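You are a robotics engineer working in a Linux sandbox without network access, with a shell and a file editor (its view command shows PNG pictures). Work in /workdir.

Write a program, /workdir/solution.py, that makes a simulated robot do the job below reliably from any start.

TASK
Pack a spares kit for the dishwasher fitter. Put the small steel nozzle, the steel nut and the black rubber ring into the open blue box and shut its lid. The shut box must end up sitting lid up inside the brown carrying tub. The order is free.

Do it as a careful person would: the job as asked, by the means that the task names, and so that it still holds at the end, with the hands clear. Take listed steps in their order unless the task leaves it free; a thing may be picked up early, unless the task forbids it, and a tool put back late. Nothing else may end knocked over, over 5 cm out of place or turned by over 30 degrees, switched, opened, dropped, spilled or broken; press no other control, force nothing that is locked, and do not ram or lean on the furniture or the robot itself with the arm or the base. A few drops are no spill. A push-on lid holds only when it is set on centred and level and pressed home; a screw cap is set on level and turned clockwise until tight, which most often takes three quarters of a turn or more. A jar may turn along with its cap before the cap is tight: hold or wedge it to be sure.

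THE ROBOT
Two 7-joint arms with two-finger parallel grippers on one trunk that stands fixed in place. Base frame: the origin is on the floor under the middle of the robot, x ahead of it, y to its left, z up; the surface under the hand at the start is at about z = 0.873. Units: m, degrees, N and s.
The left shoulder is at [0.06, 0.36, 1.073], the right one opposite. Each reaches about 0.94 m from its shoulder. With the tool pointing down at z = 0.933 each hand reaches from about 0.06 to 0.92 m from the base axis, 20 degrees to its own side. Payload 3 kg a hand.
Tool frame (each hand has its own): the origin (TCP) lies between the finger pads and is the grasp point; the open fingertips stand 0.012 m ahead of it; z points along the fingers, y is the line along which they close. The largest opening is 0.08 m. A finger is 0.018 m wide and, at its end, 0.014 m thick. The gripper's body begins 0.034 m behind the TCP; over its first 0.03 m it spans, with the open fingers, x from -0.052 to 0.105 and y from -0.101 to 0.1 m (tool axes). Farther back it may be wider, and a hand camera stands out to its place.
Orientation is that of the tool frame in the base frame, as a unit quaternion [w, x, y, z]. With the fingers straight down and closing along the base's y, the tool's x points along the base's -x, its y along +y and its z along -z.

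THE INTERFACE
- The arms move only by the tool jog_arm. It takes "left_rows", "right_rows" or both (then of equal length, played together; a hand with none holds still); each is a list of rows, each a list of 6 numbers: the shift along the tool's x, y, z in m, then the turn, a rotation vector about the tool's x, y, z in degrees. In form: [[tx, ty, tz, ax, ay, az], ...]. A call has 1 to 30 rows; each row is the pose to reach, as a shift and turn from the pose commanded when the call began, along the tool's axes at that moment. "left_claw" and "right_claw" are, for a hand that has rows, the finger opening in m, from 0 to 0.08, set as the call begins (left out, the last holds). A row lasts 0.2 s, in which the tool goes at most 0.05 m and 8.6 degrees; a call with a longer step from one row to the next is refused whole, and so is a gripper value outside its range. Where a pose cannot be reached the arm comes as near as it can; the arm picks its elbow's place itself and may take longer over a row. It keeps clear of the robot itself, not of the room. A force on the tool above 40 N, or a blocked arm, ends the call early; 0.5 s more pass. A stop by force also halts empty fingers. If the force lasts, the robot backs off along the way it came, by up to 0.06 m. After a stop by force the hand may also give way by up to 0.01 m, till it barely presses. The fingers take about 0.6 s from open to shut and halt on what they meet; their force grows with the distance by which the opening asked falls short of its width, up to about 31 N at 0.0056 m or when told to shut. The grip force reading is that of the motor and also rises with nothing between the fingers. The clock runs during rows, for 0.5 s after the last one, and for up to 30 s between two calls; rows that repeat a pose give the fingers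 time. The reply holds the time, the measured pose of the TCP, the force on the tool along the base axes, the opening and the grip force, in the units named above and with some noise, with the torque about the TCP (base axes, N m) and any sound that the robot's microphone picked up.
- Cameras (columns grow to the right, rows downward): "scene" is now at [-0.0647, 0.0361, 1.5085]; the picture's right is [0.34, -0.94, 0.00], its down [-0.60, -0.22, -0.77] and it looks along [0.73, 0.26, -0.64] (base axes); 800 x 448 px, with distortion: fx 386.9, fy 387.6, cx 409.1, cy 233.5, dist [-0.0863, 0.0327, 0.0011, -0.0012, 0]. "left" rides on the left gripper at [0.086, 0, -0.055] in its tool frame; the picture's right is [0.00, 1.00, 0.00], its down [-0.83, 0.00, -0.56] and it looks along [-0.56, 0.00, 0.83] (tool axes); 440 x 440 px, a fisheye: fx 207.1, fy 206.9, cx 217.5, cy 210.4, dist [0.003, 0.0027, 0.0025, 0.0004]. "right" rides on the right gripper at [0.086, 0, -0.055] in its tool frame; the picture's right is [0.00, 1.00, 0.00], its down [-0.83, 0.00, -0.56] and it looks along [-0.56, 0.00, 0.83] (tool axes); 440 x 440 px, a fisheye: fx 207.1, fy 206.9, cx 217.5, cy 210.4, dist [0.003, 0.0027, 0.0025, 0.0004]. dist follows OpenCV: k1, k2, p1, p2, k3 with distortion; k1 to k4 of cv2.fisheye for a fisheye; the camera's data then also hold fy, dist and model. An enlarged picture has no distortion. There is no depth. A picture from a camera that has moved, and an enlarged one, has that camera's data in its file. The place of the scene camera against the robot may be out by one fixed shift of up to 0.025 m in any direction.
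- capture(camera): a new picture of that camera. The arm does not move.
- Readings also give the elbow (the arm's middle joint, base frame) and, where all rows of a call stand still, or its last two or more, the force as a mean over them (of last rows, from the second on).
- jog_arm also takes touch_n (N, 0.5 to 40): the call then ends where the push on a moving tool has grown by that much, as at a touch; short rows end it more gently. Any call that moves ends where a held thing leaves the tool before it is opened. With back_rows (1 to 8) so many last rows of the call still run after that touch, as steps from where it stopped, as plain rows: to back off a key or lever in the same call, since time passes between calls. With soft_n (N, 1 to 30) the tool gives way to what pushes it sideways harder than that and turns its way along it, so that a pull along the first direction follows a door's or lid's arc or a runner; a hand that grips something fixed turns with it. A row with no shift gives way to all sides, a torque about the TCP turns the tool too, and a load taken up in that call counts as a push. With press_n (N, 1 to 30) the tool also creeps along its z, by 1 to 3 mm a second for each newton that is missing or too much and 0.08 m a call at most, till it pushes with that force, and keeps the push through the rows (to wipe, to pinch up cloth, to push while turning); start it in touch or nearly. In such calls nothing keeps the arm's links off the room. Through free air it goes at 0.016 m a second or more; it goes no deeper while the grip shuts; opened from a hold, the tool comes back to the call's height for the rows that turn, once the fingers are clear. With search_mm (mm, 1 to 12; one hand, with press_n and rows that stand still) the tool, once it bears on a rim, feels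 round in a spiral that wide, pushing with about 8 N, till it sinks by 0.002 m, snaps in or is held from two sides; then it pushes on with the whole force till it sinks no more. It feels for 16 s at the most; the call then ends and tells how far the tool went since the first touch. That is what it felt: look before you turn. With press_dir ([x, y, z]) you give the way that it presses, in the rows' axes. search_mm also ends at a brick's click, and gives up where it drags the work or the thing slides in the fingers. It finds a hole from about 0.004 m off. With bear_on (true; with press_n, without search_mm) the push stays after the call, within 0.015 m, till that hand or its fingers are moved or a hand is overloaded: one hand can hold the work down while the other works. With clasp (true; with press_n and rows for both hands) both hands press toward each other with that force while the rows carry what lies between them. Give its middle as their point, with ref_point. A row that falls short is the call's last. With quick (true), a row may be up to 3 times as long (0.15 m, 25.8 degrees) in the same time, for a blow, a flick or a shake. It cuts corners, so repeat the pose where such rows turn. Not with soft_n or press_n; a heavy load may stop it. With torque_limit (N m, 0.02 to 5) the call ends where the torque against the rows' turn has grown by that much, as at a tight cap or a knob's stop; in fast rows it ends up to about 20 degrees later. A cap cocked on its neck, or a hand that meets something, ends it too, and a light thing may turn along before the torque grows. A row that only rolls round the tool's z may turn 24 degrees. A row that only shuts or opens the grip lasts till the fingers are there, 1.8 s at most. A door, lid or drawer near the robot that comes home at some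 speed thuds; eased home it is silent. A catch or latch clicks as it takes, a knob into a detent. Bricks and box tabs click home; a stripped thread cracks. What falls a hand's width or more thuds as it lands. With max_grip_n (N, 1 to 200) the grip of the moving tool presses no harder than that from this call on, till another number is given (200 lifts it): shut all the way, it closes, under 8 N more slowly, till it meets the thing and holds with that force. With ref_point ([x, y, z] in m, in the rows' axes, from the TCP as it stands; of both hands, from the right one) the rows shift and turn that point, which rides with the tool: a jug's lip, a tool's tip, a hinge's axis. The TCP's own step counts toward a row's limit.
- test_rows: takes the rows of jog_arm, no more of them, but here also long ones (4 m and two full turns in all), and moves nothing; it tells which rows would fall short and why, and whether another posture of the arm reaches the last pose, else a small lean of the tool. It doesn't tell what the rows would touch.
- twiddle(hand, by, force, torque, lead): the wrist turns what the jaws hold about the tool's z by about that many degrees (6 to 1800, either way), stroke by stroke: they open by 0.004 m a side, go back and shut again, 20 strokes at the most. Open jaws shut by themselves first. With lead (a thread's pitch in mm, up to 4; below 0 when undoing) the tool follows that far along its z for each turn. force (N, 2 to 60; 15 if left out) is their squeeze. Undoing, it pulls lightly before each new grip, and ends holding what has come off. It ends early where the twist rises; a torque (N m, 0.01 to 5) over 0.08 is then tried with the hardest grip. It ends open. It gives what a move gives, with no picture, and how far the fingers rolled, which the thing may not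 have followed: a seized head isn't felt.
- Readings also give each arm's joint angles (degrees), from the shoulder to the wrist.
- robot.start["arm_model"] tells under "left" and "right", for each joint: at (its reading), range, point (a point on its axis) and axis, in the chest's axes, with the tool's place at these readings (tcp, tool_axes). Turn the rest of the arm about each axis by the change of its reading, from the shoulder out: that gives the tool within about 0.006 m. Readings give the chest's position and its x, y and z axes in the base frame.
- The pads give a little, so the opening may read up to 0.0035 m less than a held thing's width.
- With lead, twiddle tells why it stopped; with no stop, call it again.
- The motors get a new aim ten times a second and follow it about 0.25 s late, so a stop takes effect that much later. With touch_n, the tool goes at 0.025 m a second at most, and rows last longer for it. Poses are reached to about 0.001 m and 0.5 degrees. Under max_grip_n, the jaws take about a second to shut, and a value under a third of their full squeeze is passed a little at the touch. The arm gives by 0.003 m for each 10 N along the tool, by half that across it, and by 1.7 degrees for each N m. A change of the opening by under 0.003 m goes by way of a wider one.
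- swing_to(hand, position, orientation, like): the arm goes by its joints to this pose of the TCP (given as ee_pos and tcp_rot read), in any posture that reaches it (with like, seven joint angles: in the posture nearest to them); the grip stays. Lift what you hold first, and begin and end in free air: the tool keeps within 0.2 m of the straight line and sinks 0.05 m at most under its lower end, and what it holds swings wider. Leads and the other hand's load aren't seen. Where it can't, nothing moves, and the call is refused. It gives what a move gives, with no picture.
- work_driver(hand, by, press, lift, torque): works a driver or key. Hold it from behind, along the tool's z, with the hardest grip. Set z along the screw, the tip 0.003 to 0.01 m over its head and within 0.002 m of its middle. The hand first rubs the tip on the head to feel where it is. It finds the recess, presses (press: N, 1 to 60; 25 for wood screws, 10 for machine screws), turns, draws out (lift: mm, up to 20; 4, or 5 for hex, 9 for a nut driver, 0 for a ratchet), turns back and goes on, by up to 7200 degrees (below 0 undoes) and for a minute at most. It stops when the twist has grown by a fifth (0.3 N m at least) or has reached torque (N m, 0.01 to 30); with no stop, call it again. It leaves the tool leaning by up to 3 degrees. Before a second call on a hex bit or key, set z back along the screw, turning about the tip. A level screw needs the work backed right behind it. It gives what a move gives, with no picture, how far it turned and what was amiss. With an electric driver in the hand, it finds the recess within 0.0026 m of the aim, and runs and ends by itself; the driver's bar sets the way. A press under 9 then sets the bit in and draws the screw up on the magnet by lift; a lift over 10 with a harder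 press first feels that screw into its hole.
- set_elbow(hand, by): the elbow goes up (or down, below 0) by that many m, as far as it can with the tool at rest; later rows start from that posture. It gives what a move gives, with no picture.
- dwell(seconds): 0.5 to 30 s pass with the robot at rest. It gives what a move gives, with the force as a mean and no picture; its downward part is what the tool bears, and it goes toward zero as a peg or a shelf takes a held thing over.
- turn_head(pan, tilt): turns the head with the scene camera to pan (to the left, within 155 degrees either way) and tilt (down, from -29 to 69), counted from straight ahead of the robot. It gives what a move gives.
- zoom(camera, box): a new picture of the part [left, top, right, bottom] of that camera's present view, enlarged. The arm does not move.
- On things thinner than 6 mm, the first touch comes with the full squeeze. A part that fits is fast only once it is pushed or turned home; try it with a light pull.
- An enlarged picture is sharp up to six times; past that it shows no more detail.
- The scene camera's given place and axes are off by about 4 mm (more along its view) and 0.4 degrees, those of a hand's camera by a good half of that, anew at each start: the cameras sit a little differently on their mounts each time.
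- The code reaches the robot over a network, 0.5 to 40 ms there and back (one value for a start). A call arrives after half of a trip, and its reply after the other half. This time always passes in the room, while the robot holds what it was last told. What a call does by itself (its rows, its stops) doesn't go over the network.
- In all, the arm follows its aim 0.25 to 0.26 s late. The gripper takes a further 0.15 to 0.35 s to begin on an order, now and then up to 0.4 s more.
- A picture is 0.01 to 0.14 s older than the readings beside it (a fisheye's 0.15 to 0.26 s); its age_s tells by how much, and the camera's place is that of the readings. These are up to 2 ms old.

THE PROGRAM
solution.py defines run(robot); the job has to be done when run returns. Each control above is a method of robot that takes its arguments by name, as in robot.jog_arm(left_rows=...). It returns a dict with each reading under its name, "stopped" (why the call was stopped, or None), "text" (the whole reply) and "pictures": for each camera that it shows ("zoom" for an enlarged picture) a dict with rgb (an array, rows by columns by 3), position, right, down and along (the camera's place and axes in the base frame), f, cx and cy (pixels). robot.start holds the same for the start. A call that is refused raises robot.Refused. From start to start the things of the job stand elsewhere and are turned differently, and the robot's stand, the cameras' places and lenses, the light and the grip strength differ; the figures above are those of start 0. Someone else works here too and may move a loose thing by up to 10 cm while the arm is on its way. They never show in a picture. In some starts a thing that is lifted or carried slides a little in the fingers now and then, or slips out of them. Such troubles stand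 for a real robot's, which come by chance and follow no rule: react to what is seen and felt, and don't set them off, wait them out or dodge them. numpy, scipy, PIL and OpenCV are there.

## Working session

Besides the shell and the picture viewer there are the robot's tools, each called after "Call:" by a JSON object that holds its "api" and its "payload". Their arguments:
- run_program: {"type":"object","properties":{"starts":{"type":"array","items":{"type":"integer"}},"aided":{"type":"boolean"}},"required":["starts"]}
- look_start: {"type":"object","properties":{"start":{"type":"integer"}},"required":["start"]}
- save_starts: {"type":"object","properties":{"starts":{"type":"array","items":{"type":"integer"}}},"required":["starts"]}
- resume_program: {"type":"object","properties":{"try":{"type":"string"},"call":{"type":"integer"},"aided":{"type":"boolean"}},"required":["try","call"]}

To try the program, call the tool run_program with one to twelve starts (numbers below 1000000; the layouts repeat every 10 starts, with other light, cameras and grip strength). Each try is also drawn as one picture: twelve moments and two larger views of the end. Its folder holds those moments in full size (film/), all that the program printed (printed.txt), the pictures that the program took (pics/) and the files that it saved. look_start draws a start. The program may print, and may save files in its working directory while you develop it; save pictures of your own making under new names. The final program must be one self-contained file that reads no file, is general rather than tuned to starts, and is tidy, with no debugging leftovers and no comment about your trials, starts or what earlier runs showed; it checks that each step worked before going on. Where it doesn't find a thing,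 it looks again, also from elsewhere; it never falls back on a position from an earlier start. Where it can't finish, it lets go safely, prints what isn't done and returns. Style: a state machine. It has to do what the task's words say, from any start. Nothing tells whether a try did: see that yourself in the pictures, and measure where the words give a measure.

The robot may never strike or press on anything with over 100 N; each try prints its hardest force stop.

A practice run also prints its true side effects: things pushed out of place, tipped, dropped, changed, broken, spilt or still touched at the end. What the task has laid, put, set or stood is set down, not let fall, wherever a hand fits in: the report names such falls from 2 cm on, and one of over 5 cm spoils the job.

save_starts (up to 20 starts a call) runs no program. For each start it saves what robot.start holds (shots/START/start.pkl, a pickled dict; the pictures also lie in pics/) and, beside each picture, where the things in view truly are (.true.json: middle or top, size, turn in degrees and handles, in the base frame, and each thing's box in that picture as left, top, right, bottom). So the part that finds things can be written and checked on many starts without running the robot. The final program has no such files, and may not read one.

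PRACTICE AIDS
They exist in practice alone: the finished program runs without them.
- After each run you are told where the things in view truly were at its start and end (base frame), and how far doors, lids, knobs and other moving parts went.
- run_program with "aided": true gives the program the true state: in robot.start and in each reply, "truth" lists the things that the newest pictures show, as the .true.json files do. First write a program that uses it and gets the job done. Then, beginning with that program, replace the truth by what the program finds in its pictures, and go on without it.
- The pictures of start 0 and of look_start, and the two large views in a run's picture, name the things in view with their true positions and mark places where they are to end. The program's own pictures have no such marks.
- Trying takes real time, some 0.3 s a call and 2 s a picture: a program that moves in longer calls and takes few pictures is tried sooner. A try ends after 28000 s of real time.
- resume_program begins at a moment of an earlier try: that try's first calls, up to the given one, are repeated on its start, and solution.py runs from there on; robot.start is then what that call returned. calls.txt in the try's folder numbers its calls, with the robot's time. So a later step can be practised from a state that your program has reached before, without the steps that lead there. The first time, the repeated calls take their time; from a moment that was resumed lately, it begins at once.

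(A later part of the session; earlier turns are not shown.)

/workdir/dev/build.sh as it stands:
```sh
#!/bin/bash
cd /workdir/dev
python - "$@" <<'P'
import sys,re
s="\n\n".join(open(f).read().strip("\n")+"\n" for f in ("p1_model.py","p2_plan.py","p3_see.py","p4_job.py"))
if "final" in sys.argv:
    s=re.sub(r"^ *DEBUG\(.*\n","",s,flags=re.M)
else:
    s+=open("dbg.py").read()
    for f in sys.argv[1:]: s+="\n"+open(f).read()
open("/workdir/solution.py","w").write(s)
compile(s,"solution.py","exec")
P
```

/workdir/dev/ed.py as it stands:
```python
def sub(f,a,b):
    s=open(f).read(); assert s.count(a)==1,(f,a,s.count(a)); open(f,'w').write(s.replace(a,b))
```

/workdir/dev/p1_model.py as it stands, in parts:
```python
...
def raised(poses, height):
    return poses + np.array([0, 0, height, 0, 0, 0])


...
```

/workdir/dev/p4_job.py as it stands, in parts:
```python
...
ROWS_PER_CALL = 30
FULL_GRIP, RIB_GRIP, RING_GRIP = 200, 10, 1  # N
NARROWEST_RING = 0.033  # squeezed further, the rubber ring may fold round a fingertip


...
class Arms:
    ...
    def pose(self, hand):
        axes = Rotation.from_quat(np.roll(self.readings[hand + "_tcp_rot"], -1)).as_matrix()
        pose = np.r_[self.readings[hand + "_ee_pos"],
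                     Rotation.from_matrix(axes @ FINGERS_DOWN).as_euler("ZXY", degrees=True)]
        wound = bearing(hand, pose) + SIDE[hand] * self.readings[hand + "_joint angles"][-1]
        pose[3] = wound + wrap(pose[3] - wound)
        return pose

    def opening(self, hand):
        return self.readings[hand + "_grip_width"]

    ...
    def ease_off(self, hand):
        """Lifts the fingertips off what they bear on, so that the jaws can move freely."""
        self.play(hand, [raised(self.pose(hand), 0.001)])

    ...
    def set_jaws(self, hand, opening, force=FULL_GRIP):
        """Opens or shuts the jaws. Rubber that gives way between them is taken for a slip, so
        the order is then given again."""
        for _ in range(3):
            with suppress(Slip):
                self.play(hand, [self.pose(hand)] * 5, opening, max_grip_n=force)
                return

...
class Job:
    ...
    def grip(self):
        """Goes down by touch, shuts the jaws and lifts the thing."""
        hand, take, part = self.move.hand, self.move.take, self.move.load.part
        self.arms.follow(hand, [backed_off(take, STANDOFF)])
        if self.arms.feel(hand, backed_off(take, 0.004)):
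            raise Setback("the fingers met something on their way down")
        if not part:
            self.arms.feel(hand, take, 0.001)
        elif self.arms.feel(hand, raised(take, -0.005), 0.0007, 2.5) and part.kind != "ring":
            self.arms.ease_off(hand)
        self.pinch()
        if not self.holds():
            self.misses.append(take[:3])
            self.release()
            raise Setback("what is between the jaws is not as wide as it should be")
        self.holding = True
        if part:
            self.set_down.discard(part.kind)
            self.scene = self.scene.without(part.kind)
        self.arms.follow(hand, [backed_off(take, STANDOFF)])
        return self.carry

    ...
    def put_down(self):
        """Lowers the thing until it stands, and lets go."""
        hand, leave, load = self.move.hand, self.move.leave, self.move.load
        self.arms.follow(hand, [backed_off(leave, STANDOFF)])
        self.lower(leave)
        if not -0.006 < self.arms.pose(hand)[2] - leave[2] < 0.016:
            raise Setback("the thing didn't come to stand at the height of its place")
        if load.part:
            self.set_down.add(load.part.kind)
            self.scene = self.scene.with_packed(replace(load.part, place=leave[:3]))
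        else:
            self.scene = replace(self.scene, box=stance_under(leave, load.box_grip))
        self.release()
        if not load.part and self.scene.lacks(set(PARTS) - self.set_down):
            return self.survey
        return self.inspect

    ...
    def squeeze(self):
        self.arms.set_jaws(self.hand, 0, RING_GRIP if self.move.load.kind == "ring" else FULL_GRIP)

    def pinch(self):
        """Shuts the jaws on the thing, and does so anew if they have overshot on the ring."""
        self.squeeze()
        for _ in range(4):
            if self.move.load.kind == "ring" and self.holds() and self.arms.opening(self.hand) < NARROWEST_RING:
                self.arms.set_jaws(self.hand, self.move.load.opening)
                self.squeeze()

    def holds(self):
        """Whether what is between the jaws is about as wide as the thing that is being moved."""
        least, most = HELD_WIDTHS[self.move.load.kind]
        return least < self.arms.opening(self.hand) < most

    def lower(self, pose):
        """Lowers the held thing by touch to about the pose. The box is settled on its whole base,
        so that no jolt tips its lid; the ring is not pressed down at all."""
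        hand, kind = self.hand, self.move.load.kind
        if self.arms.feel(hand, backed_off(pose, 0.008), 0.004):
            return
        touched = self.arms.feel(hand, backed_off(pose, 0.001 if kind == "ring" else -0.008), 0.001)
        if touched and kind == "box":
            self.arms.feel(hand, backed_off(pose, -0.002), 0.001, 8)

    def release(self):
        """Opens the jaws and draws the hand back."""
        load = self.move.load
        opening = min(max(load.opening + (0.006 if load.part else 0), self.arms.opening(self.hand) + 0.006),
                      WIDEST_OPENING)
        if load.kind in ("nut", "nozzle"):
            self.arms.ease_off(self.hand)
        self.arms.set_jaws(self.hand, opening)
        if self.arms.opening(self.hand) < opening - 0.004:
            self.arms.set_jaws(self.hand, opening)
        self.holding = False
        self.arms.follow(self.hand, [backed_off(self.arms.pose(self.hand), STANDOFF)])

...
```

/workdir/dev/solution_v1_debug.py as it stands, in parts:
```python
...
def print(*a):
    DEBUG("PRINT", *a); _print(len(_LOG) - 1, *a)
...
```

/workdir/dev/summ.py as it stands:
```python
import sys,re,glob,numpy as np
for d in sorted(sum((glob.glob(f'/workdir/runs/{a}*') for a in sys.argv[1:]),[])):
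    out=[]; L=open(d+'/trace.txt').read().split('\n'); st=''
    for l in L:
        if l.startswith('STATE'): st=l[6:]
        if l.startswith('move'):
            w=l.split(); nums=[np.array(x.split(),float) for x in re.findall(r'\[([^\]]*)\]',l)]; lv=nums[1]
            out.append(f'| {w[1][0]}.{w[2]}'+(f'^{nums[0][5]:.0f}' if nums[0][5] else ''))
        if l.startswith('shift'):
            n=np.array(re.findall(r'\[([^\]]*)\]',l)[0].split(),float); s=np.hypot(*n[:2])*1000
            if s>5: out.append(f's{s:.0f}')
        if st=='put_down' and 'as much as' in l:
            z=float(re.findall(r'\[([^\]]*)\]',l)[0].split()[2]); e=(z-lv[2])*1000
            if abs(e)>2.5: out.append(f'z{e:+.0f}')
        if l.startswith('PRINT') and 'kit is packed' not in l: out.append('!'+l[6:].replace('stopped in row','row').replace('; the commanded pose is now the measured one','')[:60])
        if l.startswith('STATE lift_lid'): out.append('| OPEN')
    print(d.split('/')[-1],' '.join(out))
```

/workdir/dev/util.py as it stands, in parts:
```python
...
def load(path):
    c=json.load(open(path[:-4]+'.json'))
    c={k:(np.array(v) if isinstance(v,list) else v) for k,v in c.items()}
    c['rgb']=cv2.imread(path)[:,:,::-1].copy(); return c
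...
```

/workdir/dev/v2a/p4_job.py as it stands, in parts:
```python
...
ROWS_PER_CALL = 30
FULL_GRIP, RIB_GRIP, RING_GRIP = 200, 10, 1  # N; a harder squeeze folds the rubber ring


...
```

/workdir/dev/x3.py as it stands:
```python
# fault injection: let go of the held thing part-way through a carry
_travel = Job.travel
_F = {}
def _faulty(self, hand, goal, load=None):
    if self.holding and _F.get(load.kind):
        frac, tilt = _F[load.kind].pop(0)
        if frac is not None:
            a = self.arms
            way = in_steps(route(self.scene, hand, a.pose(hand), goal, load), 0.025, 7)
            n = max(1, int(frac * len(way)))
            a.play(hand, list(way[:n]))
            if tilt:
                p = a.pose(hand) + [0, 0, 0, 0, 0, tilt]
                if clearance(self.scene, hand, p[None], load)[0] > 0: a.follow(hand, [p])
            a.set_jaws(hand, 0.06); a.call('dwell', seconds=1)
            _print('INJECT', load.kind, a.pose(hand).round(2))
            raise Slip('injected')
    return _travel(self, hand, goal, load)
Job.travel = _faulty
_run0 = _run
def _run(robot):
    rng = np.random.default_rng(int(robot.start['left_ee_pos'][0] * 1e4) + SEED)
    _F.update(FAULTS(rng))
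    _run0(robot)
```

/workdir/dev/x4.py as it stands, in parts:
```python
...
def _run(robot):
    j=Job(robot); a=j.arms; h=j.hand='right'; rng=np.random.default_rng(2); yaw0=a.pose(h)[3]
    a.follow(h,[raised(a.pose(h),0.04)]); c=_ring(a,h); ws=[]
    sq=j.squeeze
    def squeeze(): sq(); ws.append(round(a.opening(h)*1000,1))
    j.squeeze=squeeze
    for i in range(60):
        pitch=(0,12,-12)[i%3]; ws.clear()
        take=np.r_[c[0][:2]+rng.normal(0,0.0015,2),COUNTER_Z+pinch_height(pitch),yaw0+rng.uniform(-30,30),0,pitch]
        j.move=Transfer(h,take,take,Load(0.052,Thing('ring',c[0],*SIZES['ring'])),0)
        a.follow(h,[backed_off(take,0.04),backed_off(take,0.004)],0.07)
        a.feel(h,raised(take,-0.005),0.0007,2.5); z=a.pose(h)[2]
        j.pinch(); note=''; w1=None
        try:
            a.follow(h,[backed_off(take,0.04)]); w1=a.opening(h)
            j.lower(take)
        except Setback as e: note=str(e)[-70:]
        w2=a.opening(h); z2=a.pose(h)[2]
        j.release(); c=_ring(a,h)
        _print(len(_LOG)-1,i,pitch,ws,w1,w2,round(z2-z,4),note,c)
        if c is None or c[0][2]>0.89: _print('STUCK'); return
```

```bash
cd /workdir/dev; python - <<'P'
from ed import sub
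sub('p4_job.py','''        self.pinch()
''','''        self.squeeze()
''')
sub('p4_job.py','''    def pinch(self):
        """Shuts the jaws on the thing, and does so anew if they have overshot on the ring."""
        self.squeeze()
        for _ in range(4):
            if self.move.load.kind == "ring" and self.holds() and self.arms.opening(self.hand) < NARROWEST_RING:
                self.arms.set_jaws(self.hand, self.move.load.opening)
                self.squeeze()

''','')
sub('p4_job.py','''200, 10, 1  # N
NARROWEST_RING = 0.033  # squeezed further, the rubber ring may fold round a fingertip
''','''200, 10, 1  # N; a harder squeeze folds the rubber ring
''')
sub('p4_job.py','''        if load.kind in ("nut", "nozzle"):
''','''        if load.part:
''')
sub('p4_job.py','raised(self.pose(hand), 0.001)])','raised(self.pose(hand), 0.0015)])')
sub('p4_job.py','''the ring is not pressed down at all."""''','''the ring is not pressed down, or it may fold round a finger."""''')
P
sed -i 's/j.pinch()/j.squeeze()/' x4.py; ./build.sh x4.py
```

```text
(no output)
```

Call:
{"api": "resume_program", "payload": {"try": "025_start49", "call": 27, "aided": true}}

```text
start 49: the program crashed; ended at 326 s after 144 calls; force stops 1, the hardest at 40 N; side effects: none; picture: runs/033_start49/film.png
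truly, at the start (base frame, m): rinse nozzle middle [0.468, -0.004, 0.885], turned -125.0 degrees; lunch box middle [0.668, -0.237, 0.894], turned -145.0 degrees; wash arm nut middle [0.474, -0.185, 0.881], turned 169.0 degrees; drain seal middle [0.543, -0.45, 0.876], turned -25.0 degrees; clearing tub middle [0.537, 0.293, 0.938], turned -89.0 degrees; lunch box lid middle [0.733, -0.328, 0.983], turned to 105.0 degrees (shut 0.0, open 105.0)
truly, at the end (base frame, m): rinse nozzle middle [0.468, -0.004, 0.885], turned -125.0 degrees; lunch box middle [0.668, -0.237, 0.894], turned -145.0 degrees; wash arm nut middle [0.474, -0.185, 0.881], turned 169.0 degrees; drain seal middle [0.544, -0.456, 0.876], turned -24.0 degrees; clearing tub middle [0.537, 0.293, 0.938], turned -89.0 degrees; lunch box lid middle [0.733, -0.328, 0.983], turned to 105.0 degrees (shut 0.0, open 105.0); levelling foot middle [0.674, -0.471, 0.894], turned -90.0 degrees
truly, parts that move: lunch box lid turns from 0 (shut) to 105 (open) degrees: 105 at the start, 105 to 105 on the way, 105 at the end
12 0 0 [33.9] 0.0339 0.0339 0.0029  (array([ 0.543, -0.451,  0.876]), 0)
22 1 12 [34.5] 0.0346 0.0346 0.0025  (array([ 0.545, -0.452,  0.876]), 0)
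32 2 -12 [35.1] 0.0351 0.0351 0.0033  (array([ 0.546, -0.451,  0.876]), 0)
42 3 0 [34.8] 0.0348 0.0348 0.0016  (array([ 0.546, -0.451,  0.876]), 0)
52 4 12 [37.4] 0.0374 0.0374 0.0019  (array([ 0.544, -0.452,  0.876]), 0)
62 5 -12 [34.8] 0.0348 0.0348 0.0019  (array([ 0.542, -0.452,  0.876]), 0)
72 6 0 [34.8] 0.0345 0.0345 0.0026  (array([ 0.54 , -0.453,  0.876]), 0)
82 7 12 [33.3] 0.0333 0.0333 0.0013  (array([ 0.54 , -0.454,  0.876]), 0)
92 8 -12 [36.4] 0.0364 0.0364 0.0021  (array([ 0.54 , -0.453,  0.876]), 0)
102 9 0 [34.6] 0.0346 0.0346 0.0022  (array([ 0.538, -0.456,  0.876]), 0)
112 10 12 [31.8] 0.0319 0.0319 0.0023  (array([ 0.538, -0.455,  0.876]), 0)
122 11 -12 [35.5] 0.0355 0.0355 0.0019  (array([ 0.538, -0.455,  0.876]), 0)
132 12 0 [32.9] 0.0329 0.0329 0.0022  (array([ 0.541, -0.454,  0.876]), 0)
142 13 12 [31.0] 0.031 0.031 0.0032  (array([ 0.544, -0.456,  0.876]), 0)
cpu 1 pics 15
Traceback (most recent call last):
  File "solution.py", line 1656, in run
    try: _run(robot)
         ~~~~^^^^^^^
  File "solution.py", line 1680, in _run
    a.feel(h,raised(take,-0.005),0.0007,2.5); z=a.pose(h)[2]
    ~~~~~~^^^^^^^^^^^^^^^^^^^^^^^^^^^^^^^^^^
  File "solution.py", line 1125, in feel
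    return self.play(hand, [*in_steps([self.pose(hand), goal], step, 3.0), goal], touch_n=force)
           ~~~~~~~~~^^^^^^^^^^^^^^^^^^^^^^^^^^^^^^^^^^^^^^^^^^^^^^^^^^^^^^^^^^^^^^^^^^^^^^^^^^^^
  File "solution.py", line 1109, in play
    raise (Slip if "left the tool" in stopped else Setback)(stopped)
<run_path>.Setback: stopped in row 11 (right hand): the force on the tool passed its limit at 40 N (the readings are from after the stop); the commanded pose is now the measured one
```

```bash
cd /workdir; tail -5 runs/033_start49/trace.txt | cut -c1-260; python - <<'P'
import pickle,numpy as np
for run in ('032','033'):
    L=pickle.load(open(f'runs/{run}_start49/log.pkl','rb'))
    for c,k,r in L[-3:]:
        print(c,{a:(np.round(b,4).tolist()[:3] if 'rows' in a else b) for a,b in k.items()}); print(r['text'][r['text'].find('right_ee'):][:700]); print()
P
```

```text
   140 319.200 r [0.540 -0.455 0.891 -23.7 0.229 11.8] F [-0.4, -0.9, -0.4] w 0.058 0.000  
   141 320.700 r [0.551 -0.459 0.950 -23.7 0.229 11.8] F [0.4, -0.4, -0.3] w 0.058 0.000  
   142 capture 
   143 323.100 r [0.542 -0.458 0.892 -19.1 0.261 -11.9] F [-0.6, -0.4, -0.3] w 0.070 0.100  
   144 325.700 r [0.543 -0.458 0.887 -18.6 -0.011 -12.0] F [-0.3, -0.4, 0.0] w 0.070 0.200 stopped in row 11 (right hand): the force on the tool passed its limit at 40 N (the readings are fro 
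jog_arm {'right_rows': [[0.0, -0.0001, 0.0007, 0.0094, 0.0066, -0.0135], [0.0, -0.0002, 0.0014, 0.0188, 0.0133, -0.0269], [0.0001, -0.0003, 0.002, 0.0282, 0.0199, -0.0404]], 'touch_n': 2.5}
right_ee_pos: [0.5373, -0.455, 0.8871]
right_tcp_rot: [0.104, 0.163, 0.981, -0.017]
right_contact_force: [0.3, 0.0, 0.2]
right_torque: [-0.02, 0.01, 0.03]
right_grip_width: 0.0694
right_finger_force: 0.0
right_joint angles: [-5.2, 5.8, -6.1, 148.0, -3.8, 14.3, 11.3]
right_elbow: [0.1717, -0.3779, 1.379]
right joints allow a turn about the tool's z of: [110.0, -230.0]
chest position: [0.0001, -0.0001, 1.073]
chest axes: [[1.0, 0.0, 0.0], [0.0, 1.0, 0.0], [0.0, 0.0, 1.0]]
head pan, tilt: [10.3, 49.1]
stopped in row 8 (right hand): the force on the tool changed by as much as was asked; the commanded pose now lies on the row's line, as far along as the tool got

jog_arm {'right_rows': [[0.0, 0.0, 0.0, 0.0, 0.0, 0.0], [0.0, 0.0, 0.0, 0.0, 0.0, 0.0], [0.0, 0.0, 0.0, 0.0, 0.0, 0.0]], 'max_grip_n': 1, 'right_claw': 0.0}
right_ee_pos: [0.5373, -0.4549, 0.8876]
right_tcp_rot: [0.104, 0.163, 0.981, -0.016]
right_contact_force: [-0.5, 0.4, 0.6]
right_mean force: [-0.03, 0.08, 0.38]
right_torque: [0.03, 0.0, 0.03]
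right_grip_width: 0.0314
right_finger_force: 2.3
right_joint angles: [-5.2, 5.7, -6.1, 148.0, -3.8, 14.4, 11.3]
right_elbow: [0.1717, -0.3779, 1.379]
right joints allow a turn about the tool's z of: [110.0, -230.0]
chest position: [0.0001, -0.0001, 1.073]
chest axes: [[1.0, 0.0, 0.0], [0.0, 1.0, 0.0], [0.0, 0.0, 1.0]]
head pan, tilt: [10.3, 49.1]

jog_arm {'right_rows': [[0.0, 0.0, 0.0, 0.0, 0.0, 0.0], [0.0, 0.0, 0.0, 0.0, 0.0, 0.0], [0.0, 0.0, 0.0, 0.0, 0.0, 0.0]], 'max_grip_n': 200, 'right_claw': 0.052}
right_ee_pos: [0.5373, -0.4549, 0.8871]
right_tcp_rot: [0.103, 0.163, 0.981, -0.017]
right_contact_force: [-0.4, 0.7, -0.2]
right_mean force: [-1.57, 0.6, 3.9]
right_torque: [0.0, 0.04, 0.06]
right_grip_width: 0.0525
right_finger_force: 0.0
right_joint angles: [-5.2, 5.8, -6.1, 148.0, -4.0, 14.4, 11.5]
right_elbow: [0.1717, -0.3779, 1.379]
right joints allow a turn about the tool's z of: [110.0, -230.0]
chest position: [0.0002, -0.0001, 1.073]
chest axes: [[1.0, 0.0, -0.0001], [0.0, 1.0, 0.0], [0.0001, 0.0, 1.0]]
head pan, tilt: [10.3, 49.1]
stops so far: 1, the hardest at 40 N
stopped in row 1 (right hand): the force on the tool passed its limit at 40 N (the readings are from after the stop

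capture {'camera': 'right'}
n

jog_arm {'right_rows': [[0.0029, -0.0007, 0.0063, 0.2466, -5.9384, -1.2182], [0.0058, -0.0014, 0.0126, 0.3667, -11.8767, -2.462], [0.0087, -0.002, 0.0189, 0.3587, -17.8134, -3.7249]], 'right_claw': 0.07}
right_ee_pos: [0.5416, -0.4576, 0.8922]
right_tcp_rot: [0.103, 0.165, 0.981, -0.015]
right_contact_force: [-0.6, -0.4, -0.3]
right_mean force: [0.05, 0.07, -0.02]
right_torque: [0.0, 0.01, -0.01]
right_grip_width: 0.0701
right_finger_force: 0.1
right_joint angles: [-5.2, 5.6, -6.2, 147.0, -2.6, 15.6, 10.2]
right_elbow: [0.1739, -0.3793, 1.3781]
right joints allow a turn about the tool's z of: [110.0, -230.0]
chest position: [0.0001, -0.0001, 1.073]
chest axes: [[1.0, 0.0, 0.0], [0.0, 1.0, 0.0], [0.0, 0.0, 1.0]]
head pan, tilt: [10.3, 49.1]

jog_arm {'right_rows': [[0.0001, 0.0, 0.0007, 0.0131, -0.0039, -0.0283], [0.0001, 0.0001, 0.0013, 0.0262, -0.0078, -0.0566], [0.0002, 0.0001, 0.002, 0.0392, -0.0117, -0.0849]], 'touch_n': 2.5}
right_ee_pos: [0.5429, -0.4576, 0.8869]
right_tcp_rot: [0.103, 0.161, 0.981, -0.017]
right_contact_force: [-0.3, -0.4, 0.0]
right_torque: [0.03, -0.03, 0.0]
right_grip_width: 0.0701
right_finger_force: 0.2
right_joint angles: [-5.1, 6.6, -6.3, 146.8, -3.1, 14.8, 10.2]
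right_elbow: [0.1781, -0.3811, 1.3773]
right joints allow a turn about the tool's z of: [160.0, -230.0]
chest position: [0.0002, -0.0001, 1.073]
chest axes: [[1.0, 0.0, -0.0001], [0.0, 1.0, 0.0], [0.0001, 0.0, 1.0]]
head pan, tilt: [10.3, 49.1]
stops so far: 1, the hardest at 40 N
stopped in row 11 (right hand): the force on the tool passed its limit at 40 N (the readings are from after the stop); the commanded pose is now the 
```

```bash
cd /workdir/dev; cat > f_b.py <<'P'
SEED = 1
def FAULTS(rng): return {'ring': [(rng.uniform(0, 1), 0)], 'nut': [(rng.uniform(0, 1), 15)]}
P
./build.sh x3.py f_b.py
```

```text
(no output)
```

Call:
{"api": "run_program", "payload": {"starts": [20,21,23,25,26,29], "aided": true}}

```text
start 20: the program ran to its end; ended at 596 s after 258 calls; force stops 0; side effects: none; picture: runs/034_start20/film.png
truly, at the start (base frame, m): rinse nozzle middle [0.512, 0.023, 0.885], turned 102.0 degrees; lunch box middle [0.647, -0.067, 0.894], turned 114.0 degrees; wash arm nut middle [0.416, -0.21, 0.881], turned -173.0 degrees; drain seal middle [0.445, -0.27, 0.876], turned 76.0 degrees; clearing tub middle [0.65, 0.35, 0.938], turned -86.0 degrees; lunch box lid middle [0.545, -0.112, 0.983], turned to 105.0 degrees (shut 0.0, open 105.0)
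truly, at the end (base frame, m): rinse nozzle middle [0.672, 0.373, 0.894], turned 172.0 degrees; lunch box middle [0.653, 0.351, 0.899], turned -175.0 degrees; wash arm nut middle [0.702, 0.363, 0.89], turned 125.0 degrees; drain seal middle [0.611, 0.366, 0.885], turned 8.0 degrees; clearing tub middle [0.65, 0.35, 0.938], turned -86.0 degrees; lunch box lid middle [0.653, 0.354, 0.945], turned to -0.0 degrees (shut 0.0, open 105.0)
truly, parts that move: lunch box lid turns from 0 (shut) to 105 (open) degrees: 105 at the start, -0 to 105 on the way, -0 at the end
INJECT ring [  0.52  -0.1    0.99 -40.15  -0.38 -12.  ]
67 carry: injected
INJECT nut [ 4.000e-01 -1.900e-01  9.500e-01 -4.260e+00 -1.000e-02 -1.217e+01]
131 carry: injected
258 The kit is packed, shut and in the tub.
cpu 138 pics 85

start 21: the program ran to its end; ended at 553 s after 236 calls; force stops 0; side effects: none; picture: runs/034_start21/film.png
truly, at the start (base frame, m): rinse nozzle middle [0.554, -0.099, 0.885], turned -155.0 degrees; lunch box middle [0.744, -0.11, 0.894], turned 53.0 degrees; wash arm nut middle [0.556, -0.351, 0.881], turned -78.0 degrees; drain seal middle [0.748, -0.417, 0.876], turned -98.0 degrees; clearing tub middle [0.634, 0.369, 0.938], turned 179.0 degrees; lunch box lid middle [0.655, -0.043, 0.983], turned to 105.0 degrees (shut 0.0, open 105.0)
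truly, at the end (base frame, m): rinse nozzle middle [0.681, 0.383, 0.894], turned -166.0 degrees; lunch box middle [0.631, 0.362, 0.899], turned -91.0 degrees; wash arm nut middle [0.678, 0.412, 0.89], turned -126.0 degrees; drain seal middle [0.629, 0.322, 0.885], turned -26.0 degrees; clearing tub middle [0.634, 0.369, 0.938], turned 179.0 degrees; lunch box lid middle [0.629, 0.362, 0.945], turned to -0.0 degrees (shut 0.0, open 105.0)
truly, parts that move: lunch box lid turns from 0 (shut) to 105 (open) degrees: 105 at the start, -0 to 105 on the way, -0 at the end
INJECT ring [  0.77  -0.22   0.95  86.43   0.13 -11.93]
47 carry: injected
INJECT nut [  0.69  -0.23   0.95 -13.2   -0.1   27.  ]
108 carry: injected
236 The kit is packed, shut and in the tub.
cpu 121 pics 72

start 23: the program ran to its end; ended at 476 s after 205 calls; force stops 0; side effects: none; picture: runs/034_start23/film.png
truly, at the start (base frame, m): rinse nozzle middle [0.388, -0.007, 0.885], turned -129.0 degrees; lunch box middle [0.685, -0.115, 0.894], turned 44.0 degrees; wash arm nut middle [0.453, -0.111, 0.881], turned 1.0 degrees; drain seal middle [0.586, -0.39, 0.876], turned 72.0 degrees; clearing tub middle [0.555, 0.333, 0.938], turned -107.0 degrees; lunch box lid middle [0.607, -0.035, 0.983], turned to 105.0 degrees (shut 0.0, open 105.0); levelling foot middle [0.674, -0.444, 0.894], turned -90.0 degrees
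truly, at the end (base frame, m): rinse nozzle middle [0.532, 0.324, 0.894], turned 160.0 degrees; lunch box middle [0.554, 0.334, 0.899], turned -17.0 degrees; wash arm nut middle [0.502, 0.339, 0.89], turned 102.0 degrees; drain seal middle [0.59, 0.318, 0.885], turned 11.0 degrees; clearing tub middle [0.555, 0.333, 0.938], turned -107.0 degrees; lunch box lid middle [0.554, 0.331, 0.945], turned to -0.0 degrees (shut 0.0, open 105.0)
truly, parts that move: lunch box lid turns from 0 (shut) to 105 (open) degrees: 105 at the start, -0 to 105 on the way, -0 at the end
INJECT ring [  0.65  -0.25   0.95 107.07  -0.2  -11.71]
39 carry: injected
INJECT nut [ 0.56 -0.2   0.95 72.76 -0.3   3.07]
98 carry: injected
205 The kit is packed, shut and in the tub.
cpu 98 pics 62

start 25: the program ran to its end; ended at 584 s after 252 calls; force stops 0; side effects: none; picture: runs/034_start25/film.png
truly, at the start (base frame, m): rinse nozzle middle [0.53, -0.303, 0.885], turned 146.0 degrees; lunch box middle [0.764, -0.236, 0.894], turned 103.0 degrees; wash arm nut middle [0.487, -0.205, 0.881], turned -70.0 degrees; drain seal middle [0.591, -0.456, 0.876], turned -135.0 degrees; clearing tub middle [0.585, 0.318, 0.938], turned -105.0 degrees; lunch box lid middle [0.655, -0.261, 0.983], turned to 105.0 degrees (shut 0.0, open 105.0)
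truly, at the end (base frame, m): rinse nozzle middle [0.568, 0.366, 0.894], turned -28.0 degrees; lunch box middle [0.587, 0.343, 0.899], turned -106.0 degrees; wash arm nut middle [0.583, 0.407, 0.89], turned 73.0 degrees; drain seal middle [0.556, 0.312, 0.885], turned 43.0 degrees; clearing tub middle [0.585, 0.318, 0.938], turned -105.0 degrees; lunch box lid middle [0.584, 0.343, 0.945], turned to -0.0 degrees (shut 0.0, open 105.0)
truly, parts that move: lunch box lid turns from 0 (shut) to 105 (open) degrees: 105 at the start, -0 to 105 on the way, -0 at the end
INJECT ring [ 0.71 -0.45  1.02 32.35 -0.05 12.21]
38 carry: injected
INJECT nut [ 0.5  -0.21  1.01  0.08  0.14 27.18]
96 carry: injected
185 grip: stopped in row 5 (right hand): the held thing left the tool; the commanded pose is now the measured one
252 The kit is packed, shut and in the tub.
cpu 126 pics 83

start 26: the program ran to its end; ended at 441 s after 195 calls; force stops 0; side effects: none; picture: runs/034_start26/film.png
truly, at the start (base frame, m): rinse nozzle middle [0.574, -0.425, 0.885], turned 12.0 degrees; lunch box middle [0.685, -0.26, 0.894], turned 84.0 degrees; wash arm nut middle [0.441, -0.189, 0.881], turned 0.0 degrees; drain seal middle [0.807, -0.416, 0.876], turned -78.0 degrees; clearing tub middle [0.655, 0.159, 0.938], turned 86.0 degrees; lunch box lid middle [0.574, -0.248, 0.983], turned to 105.0 degrees (shut 0.0, open 105.0)
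truly, at the end (base frame, m): rinse nozzle middle [0.701, 0.142, 0.894], turned -13.0 degrees; lunch box middle [0.653, 0.158, 0.899], turned -4.0 degrees; wash arm nut middle [0.716, 0.163, 0.89], turned -75.0 degrees; drain seal middle [0.613, 0.138, 0.885], turned -155.0 degrees; clearing tub middle [0.655, 0.159, 0.938], turned 86.0 degrees; lunch box lid middle [0.653, 0.156, 0.945], turned to -0.0 degrees (shut 0.0, open 105.0)
truly, parts that move: lunch box lid turns from 0 (shut) to 105 (open) degrees: 105 at the start, -0 to 105 on the way, -0 at the end
INJECT ring [  0.79  -0.41   0.95  21.44  -0.06 -12.03]
40 carry: injected
INJECT nut [ 0.69 -0.18  1.06 18.79  0.14 27.06]
103 carry: injected
195 The kit is packed, shut and in the tub.
cpu 112 pics 67

start 29: the program ran to its end; ended at 536 s after 241 calls; force stops 0; side effects: none; picture: runs/034_start29/film.png
truly, at the start (base frame, m): rinse nozzle middle [0.468, -0.004, 0.885], turned -125.0 degrees; lunch box middle [0.668, -0.237, 0.894], turned -145.0 degrees; wash arm nut middle [0.474, -0.185, 0.881], turned 169.0 degrees; drain seal middle [0.543, -0.45, 0.876], turned -25.0 degrees; clearing tub middle [0.537, 0.293, 0.938], turned -89.0 degrees; lunch box lid middle [0.733, -0.328, 0.983], turned to 105.0 degrees (shut 0.0, open 105.0)
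truly, at the end (base frame, m): rinse nozzle middle [0.515, 0.318, 0.894], turned -81.0 degrees; lunch box middle [0.535, 0.314, 0.899], turned -89.0 degrees; wash arm nut middle [0.509, 0.368, 0.89], turned -63.0 degrees; drain seal middle [0.525, 0.279, 0.885], turned -68.0 degrees; clearing tub middle [0.537, 0.293, 0.938], turned -89.0 degrees; lunch box lid middle [0.532, 0.314, 0.945], turned to -0.0 degrees (shut 0.0, open 105.0)
truly, parts that move: lunch box lid turns from 0 (shut) to 105 (open) degrees: 105 at the start, -0 to 105 on the way, -0 at the end
INJECT ring [ 5.600e-01 -3.000e-01  9.500e-01 -3.013e+01 -1.100e-01 -3.000e-02]
32 carry: injected
67 carry: the box or its lid is not where it should be
INJECT nut [ 0.58 -0.13  0.95 74.37 -0.19 15.15]
131 carry: injected
241 The kit is packed, shut and in the tub.
cpu 109 pics 70
```

```bash
cd /workdir; python dev/summ.py 034; grep -B22 "PRINT grip" runs/034_start25/trace.txt | grep -v "^tile" | cut -c1-170; grep "^box\|PRINT\|^move" runs/034_start29/trace.txt | head -14 | cut -c1-150
```

```text
034_start20 | l.box z+5 z+5 | r.ring^-12 !carry: injected | r.ring^12 | l.nut^-12 !carry: injected | l.nut^-12 | r.nozzle | l.box
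034_start21 | r.ring^-12 !carry: injected | r.ring^-12 | r.nut^12 !carry: injected | r.nut^-12 s7 | r.nozzle^-12 | r.box | l.box s9 z+3 z+3
034_start23 | r.ring^-12 !carry: injected | r.ring^-12 s6 | r.nut^-12 !carry: injected | r.nut^-12 | r.nozzle^12 | r.box
034_start25 | r.ring^12 !carry: injected | r.ring^12 | r.nut^12 !carry: injected | r.nut^12 | r.nozzle^12 | r.box^-12 !grip: row 5 (right hand): the held thing left the tool | r.box^-12 s6
034_start26 | r.ring^-12 !carry: injected | r.ring^12 | r.nut^12 !carry: injected | r.nozzle^-12 | r.box
034_start29 | r.ring !carry: injected | r.ring !carry: the box or its lid is not where it should be | r.ring | r.nut !carry: injected | r.nut | r.nozzle^-24 z+5 | l.box
   173 394.600 r [0.785 -0.252 0.893 63.0 0.153 11.9] F [0.0, -0.3, -0.3] w 0.030 0.100  
   174 396.100 r [0.789 -0.241 0.953 63.0 0.153 11.9] F [1.3, -0.1, -0.2] w 0.030 0.000  
STATE inspect
   175 400.200 r [0.741 -0.179 1.171 90.0 0.000 0.162] F [0.9, -0.2, 0.3] w 0.030 0.200  
   176 capture 
box 0.042 [0.760 -0.237 0.873 102.9] 105.000
   177 zoom [126, 23, 283, 179]
STATE choose
STATE reach
move right box [0.713 -0.143 0.903 192.9 8.5 -12.0] [0.584 0.238 0.908 -15.5 8.5 -12.0] None
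   178 407.900 r [0.724 -0.132 1.097 192.9 8.6 -12.0] F [0.6, -0.8, -0.8] w 0.030 0.100  
   179 414.300 r [0.723 -0.132 0.961 192.8 8.6 -12.0] F [-0.9, 0.4, 0.4] w 0.030 0.000  
   180 capture 
box 0.071 [0.764 -0.238 0.873 102.1] 105.000
shift [0.005 -0.000 0.000 -0.862 0.000 0.000] [0.009]
STATE grip
   181 415.900 r [0.728 -0.133 0.962 192.0 8.4 -11.9] F [0.5, -0.8, -0.4] w 0.030 0.000  
   182 419.100 r [0.720 -0.142 0.907 192.0 8.4 -11.9] F [0.2, 0.3, 0.7] w 0.030 0.000  
   183 420.800 r [0.718 -0.144 0.902 192.0 8.4 -11.9] F [-0.4, -0.8, 0.5] w 0.030 0.100  
   184 422.800 r [0.718 -0.144 0.901 192.3 8.2 -12.3] F [1.3, -0.6, -0.5] w 0.003 35.300  
   185 424.700 r [0.728 -0.131 0.962 192.0 8.7 -12.0] F [0.0, -0.7, -0.2] w 0.000 26.400 stopped in row 5 (right hand): the held thing left the tool; the commanded pose i
PRINT grip: stopped in row 5 (right hand): the held thing left the tool; the commanded pose is now the measured one
box 0.038 [0.668 -0.236 0.873 214.8] 105.000 0.366 [0.690 -0.274 0.873 149.3] 0.000
move right ring [0.544 -0.445 0.886 -30.0 0.000 0.000] [0.629 -0.251 0.890 -30.2 0.000 0.000] True
PRINT carry: injected
box 0.040 [0.667 -0.236 0.873 214.7] 105.000 0.355 [0.692 -0.275 0.873 147.3] 0.000
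move right ring [0.524 -0.311 0.886 0.000 0.000 0.000] [0.629 -0.251 0.890 -30.3 0.000 0.000] True
box 0.022 [0.704 -0.109 0.873 213.0] 105.000
PRINT carry: the box or its lid is not where it should be
box 0.049 [0.703 -0.112 0.873 214.4] 105.000 0.401 [0.719 -0.149 0.873 141.7] 0.000
move right ring [0.525 -0.308 0.886 -15.0 0.000 0.000] [0.664 -0.126 0.890 -30.6 0.000 0.000] True
box 0.077 [0.706 -0.109 0.873 214.3] 105.000
box 0.034 [0.701 -0.107 0.873 214.1] 105.000
move right nut [0.476 -0.183 0.886 75.0 0.000 0.000] [0.738 -0.056 0.890 74.1 0.000 0.000] True
PRINT carry: injected
box 0.050 [0.703 -0.111 0.873 214.1] 105.000 0.402 [0.719 -0.150 0.873 321.6] 0.000
```

```bash
cd /workdir; ls; ls dev; cat dev/build.sh; wc -l dev/p*.py; cat dev/f_a.py dev/f_b.py dev/x3.py
```

```text
dev
pics
runs
shots
solution.py
start0
arms0.py
build.sh
crop.py
data.py
dbg.py
e1.py
e2.py
e3.py
e4.py
e5.py
ed.py
f_a.py
f_b.py
lib0.py
logpics.py
mont.py
p1_model.py
p1_model_aided.py
p2_plan.py
p2_plan_aided.py
p3_see.py
p4_job.py
p4_job0.py
p4_job1.py
proj0.py
solution_v1_debug.py
summ.py
t_a.py
t_blob.py
t_blob2.py
t_blob3.py
t_d1.py
t_d2.py
t_d3.py
t_drop.py
t_f1.py
t_fall.py
t_l.py
t_l2.py
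t_lip.py
t_mc.py
t_model.py
t_plan.py
t_ring.py
t_room.py
t_see0.py
t_see1.py
t_see2.py
t_see3.py
t_see4.py
t_see5.py
t_see6.py
t_see7.py
t_see8.py
t_st.py
t_tub2.py
t_tub3.py
t_tubcheck.py
util.py
v1
v2a
x1.py
x2.py
x3.py
x4.py
x_common.py
x_ring.py
#!/bin/bash
cd /workdir/dev
python - "$@" <<'P'
import sys,re
s="\n\n".join(open(f).read().strip("\n")+"\n" for f in ("p1_model.py","p2_plan.py","p3_see.py","p4_job.py"))
if "final" in sys.argv:
    s=re.sub(r"^ *DEBUG\(.*\n","",s,flags=re.M)
else:
    s+=open("dbg.py").read()
    for f in sys.argv[1:]: s+="\n"+open(f).read()
open("/workdir/solution.py","w").write(s)
compile(s,"solution.py","exec")
P
   313 dev/p1_model.py
   255 dev/p1_model_aided.py
   444 dev/p2_plan.py
   374 dev/p2_plan_aided.py
   286 dev/p3_see.py
   582 dev/p4_job.py
   145 dev/p4_job0.py
    89 dev/p4_job1.py
    13 dev/proj0.py
  2501 total
SEED = 0
def FAULTS(rng): return {'nozzle': [(rng.uniform(0, 1), 20)], 'box': [(rng.uniform(0.0, 0.3), 0)]}
SEED = 1
def FAULTS(rng): return {'ring': [(rng.uniform(0, 1), 0)], 'nut': [(rng.uniform(0, 1), 15)]}
# fault injection: let go of the held thing part-way through a carry
_travel = Job.travel
_F = {}
def _faulty(self, hand, goal, load=None):
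    if self.holding and _F.get(load.kind):
        frac, tilt = _F[load.kind].pop(0)
        if frac is not None:
            a = self.arms
            way = in_steps(route(self.scene, hand, a.pose(hand), goal, load), 0.025, 7)
            n = max(1, int(frac * len(way)))
            a.play(hand, list(way[:n]))
            if tilt:
                p = a.pose(hand) + [0, 0, 0, 0, 0, tilt]
                if clearance(self.scene, hand, p[None], load)[0] > 0: a.follow(hand, [p])
            a.set_jaws(hand, 0.06); a.call('dwell', seconds=1)
            _print('INJECT', load.kind, a.pose(hand).round(2))
            raise Slip('injected')
    return _travel(self, hand, goal, load)
Job.travel = _faulty
_run0 = _run
def _run(robot):
    rng = np.random.default_rng(int(robot.start['left_ee_pos'][0] * 1e4) + SEED)
    _F.update(FAULTS(rng))
    _run0(robot)
```

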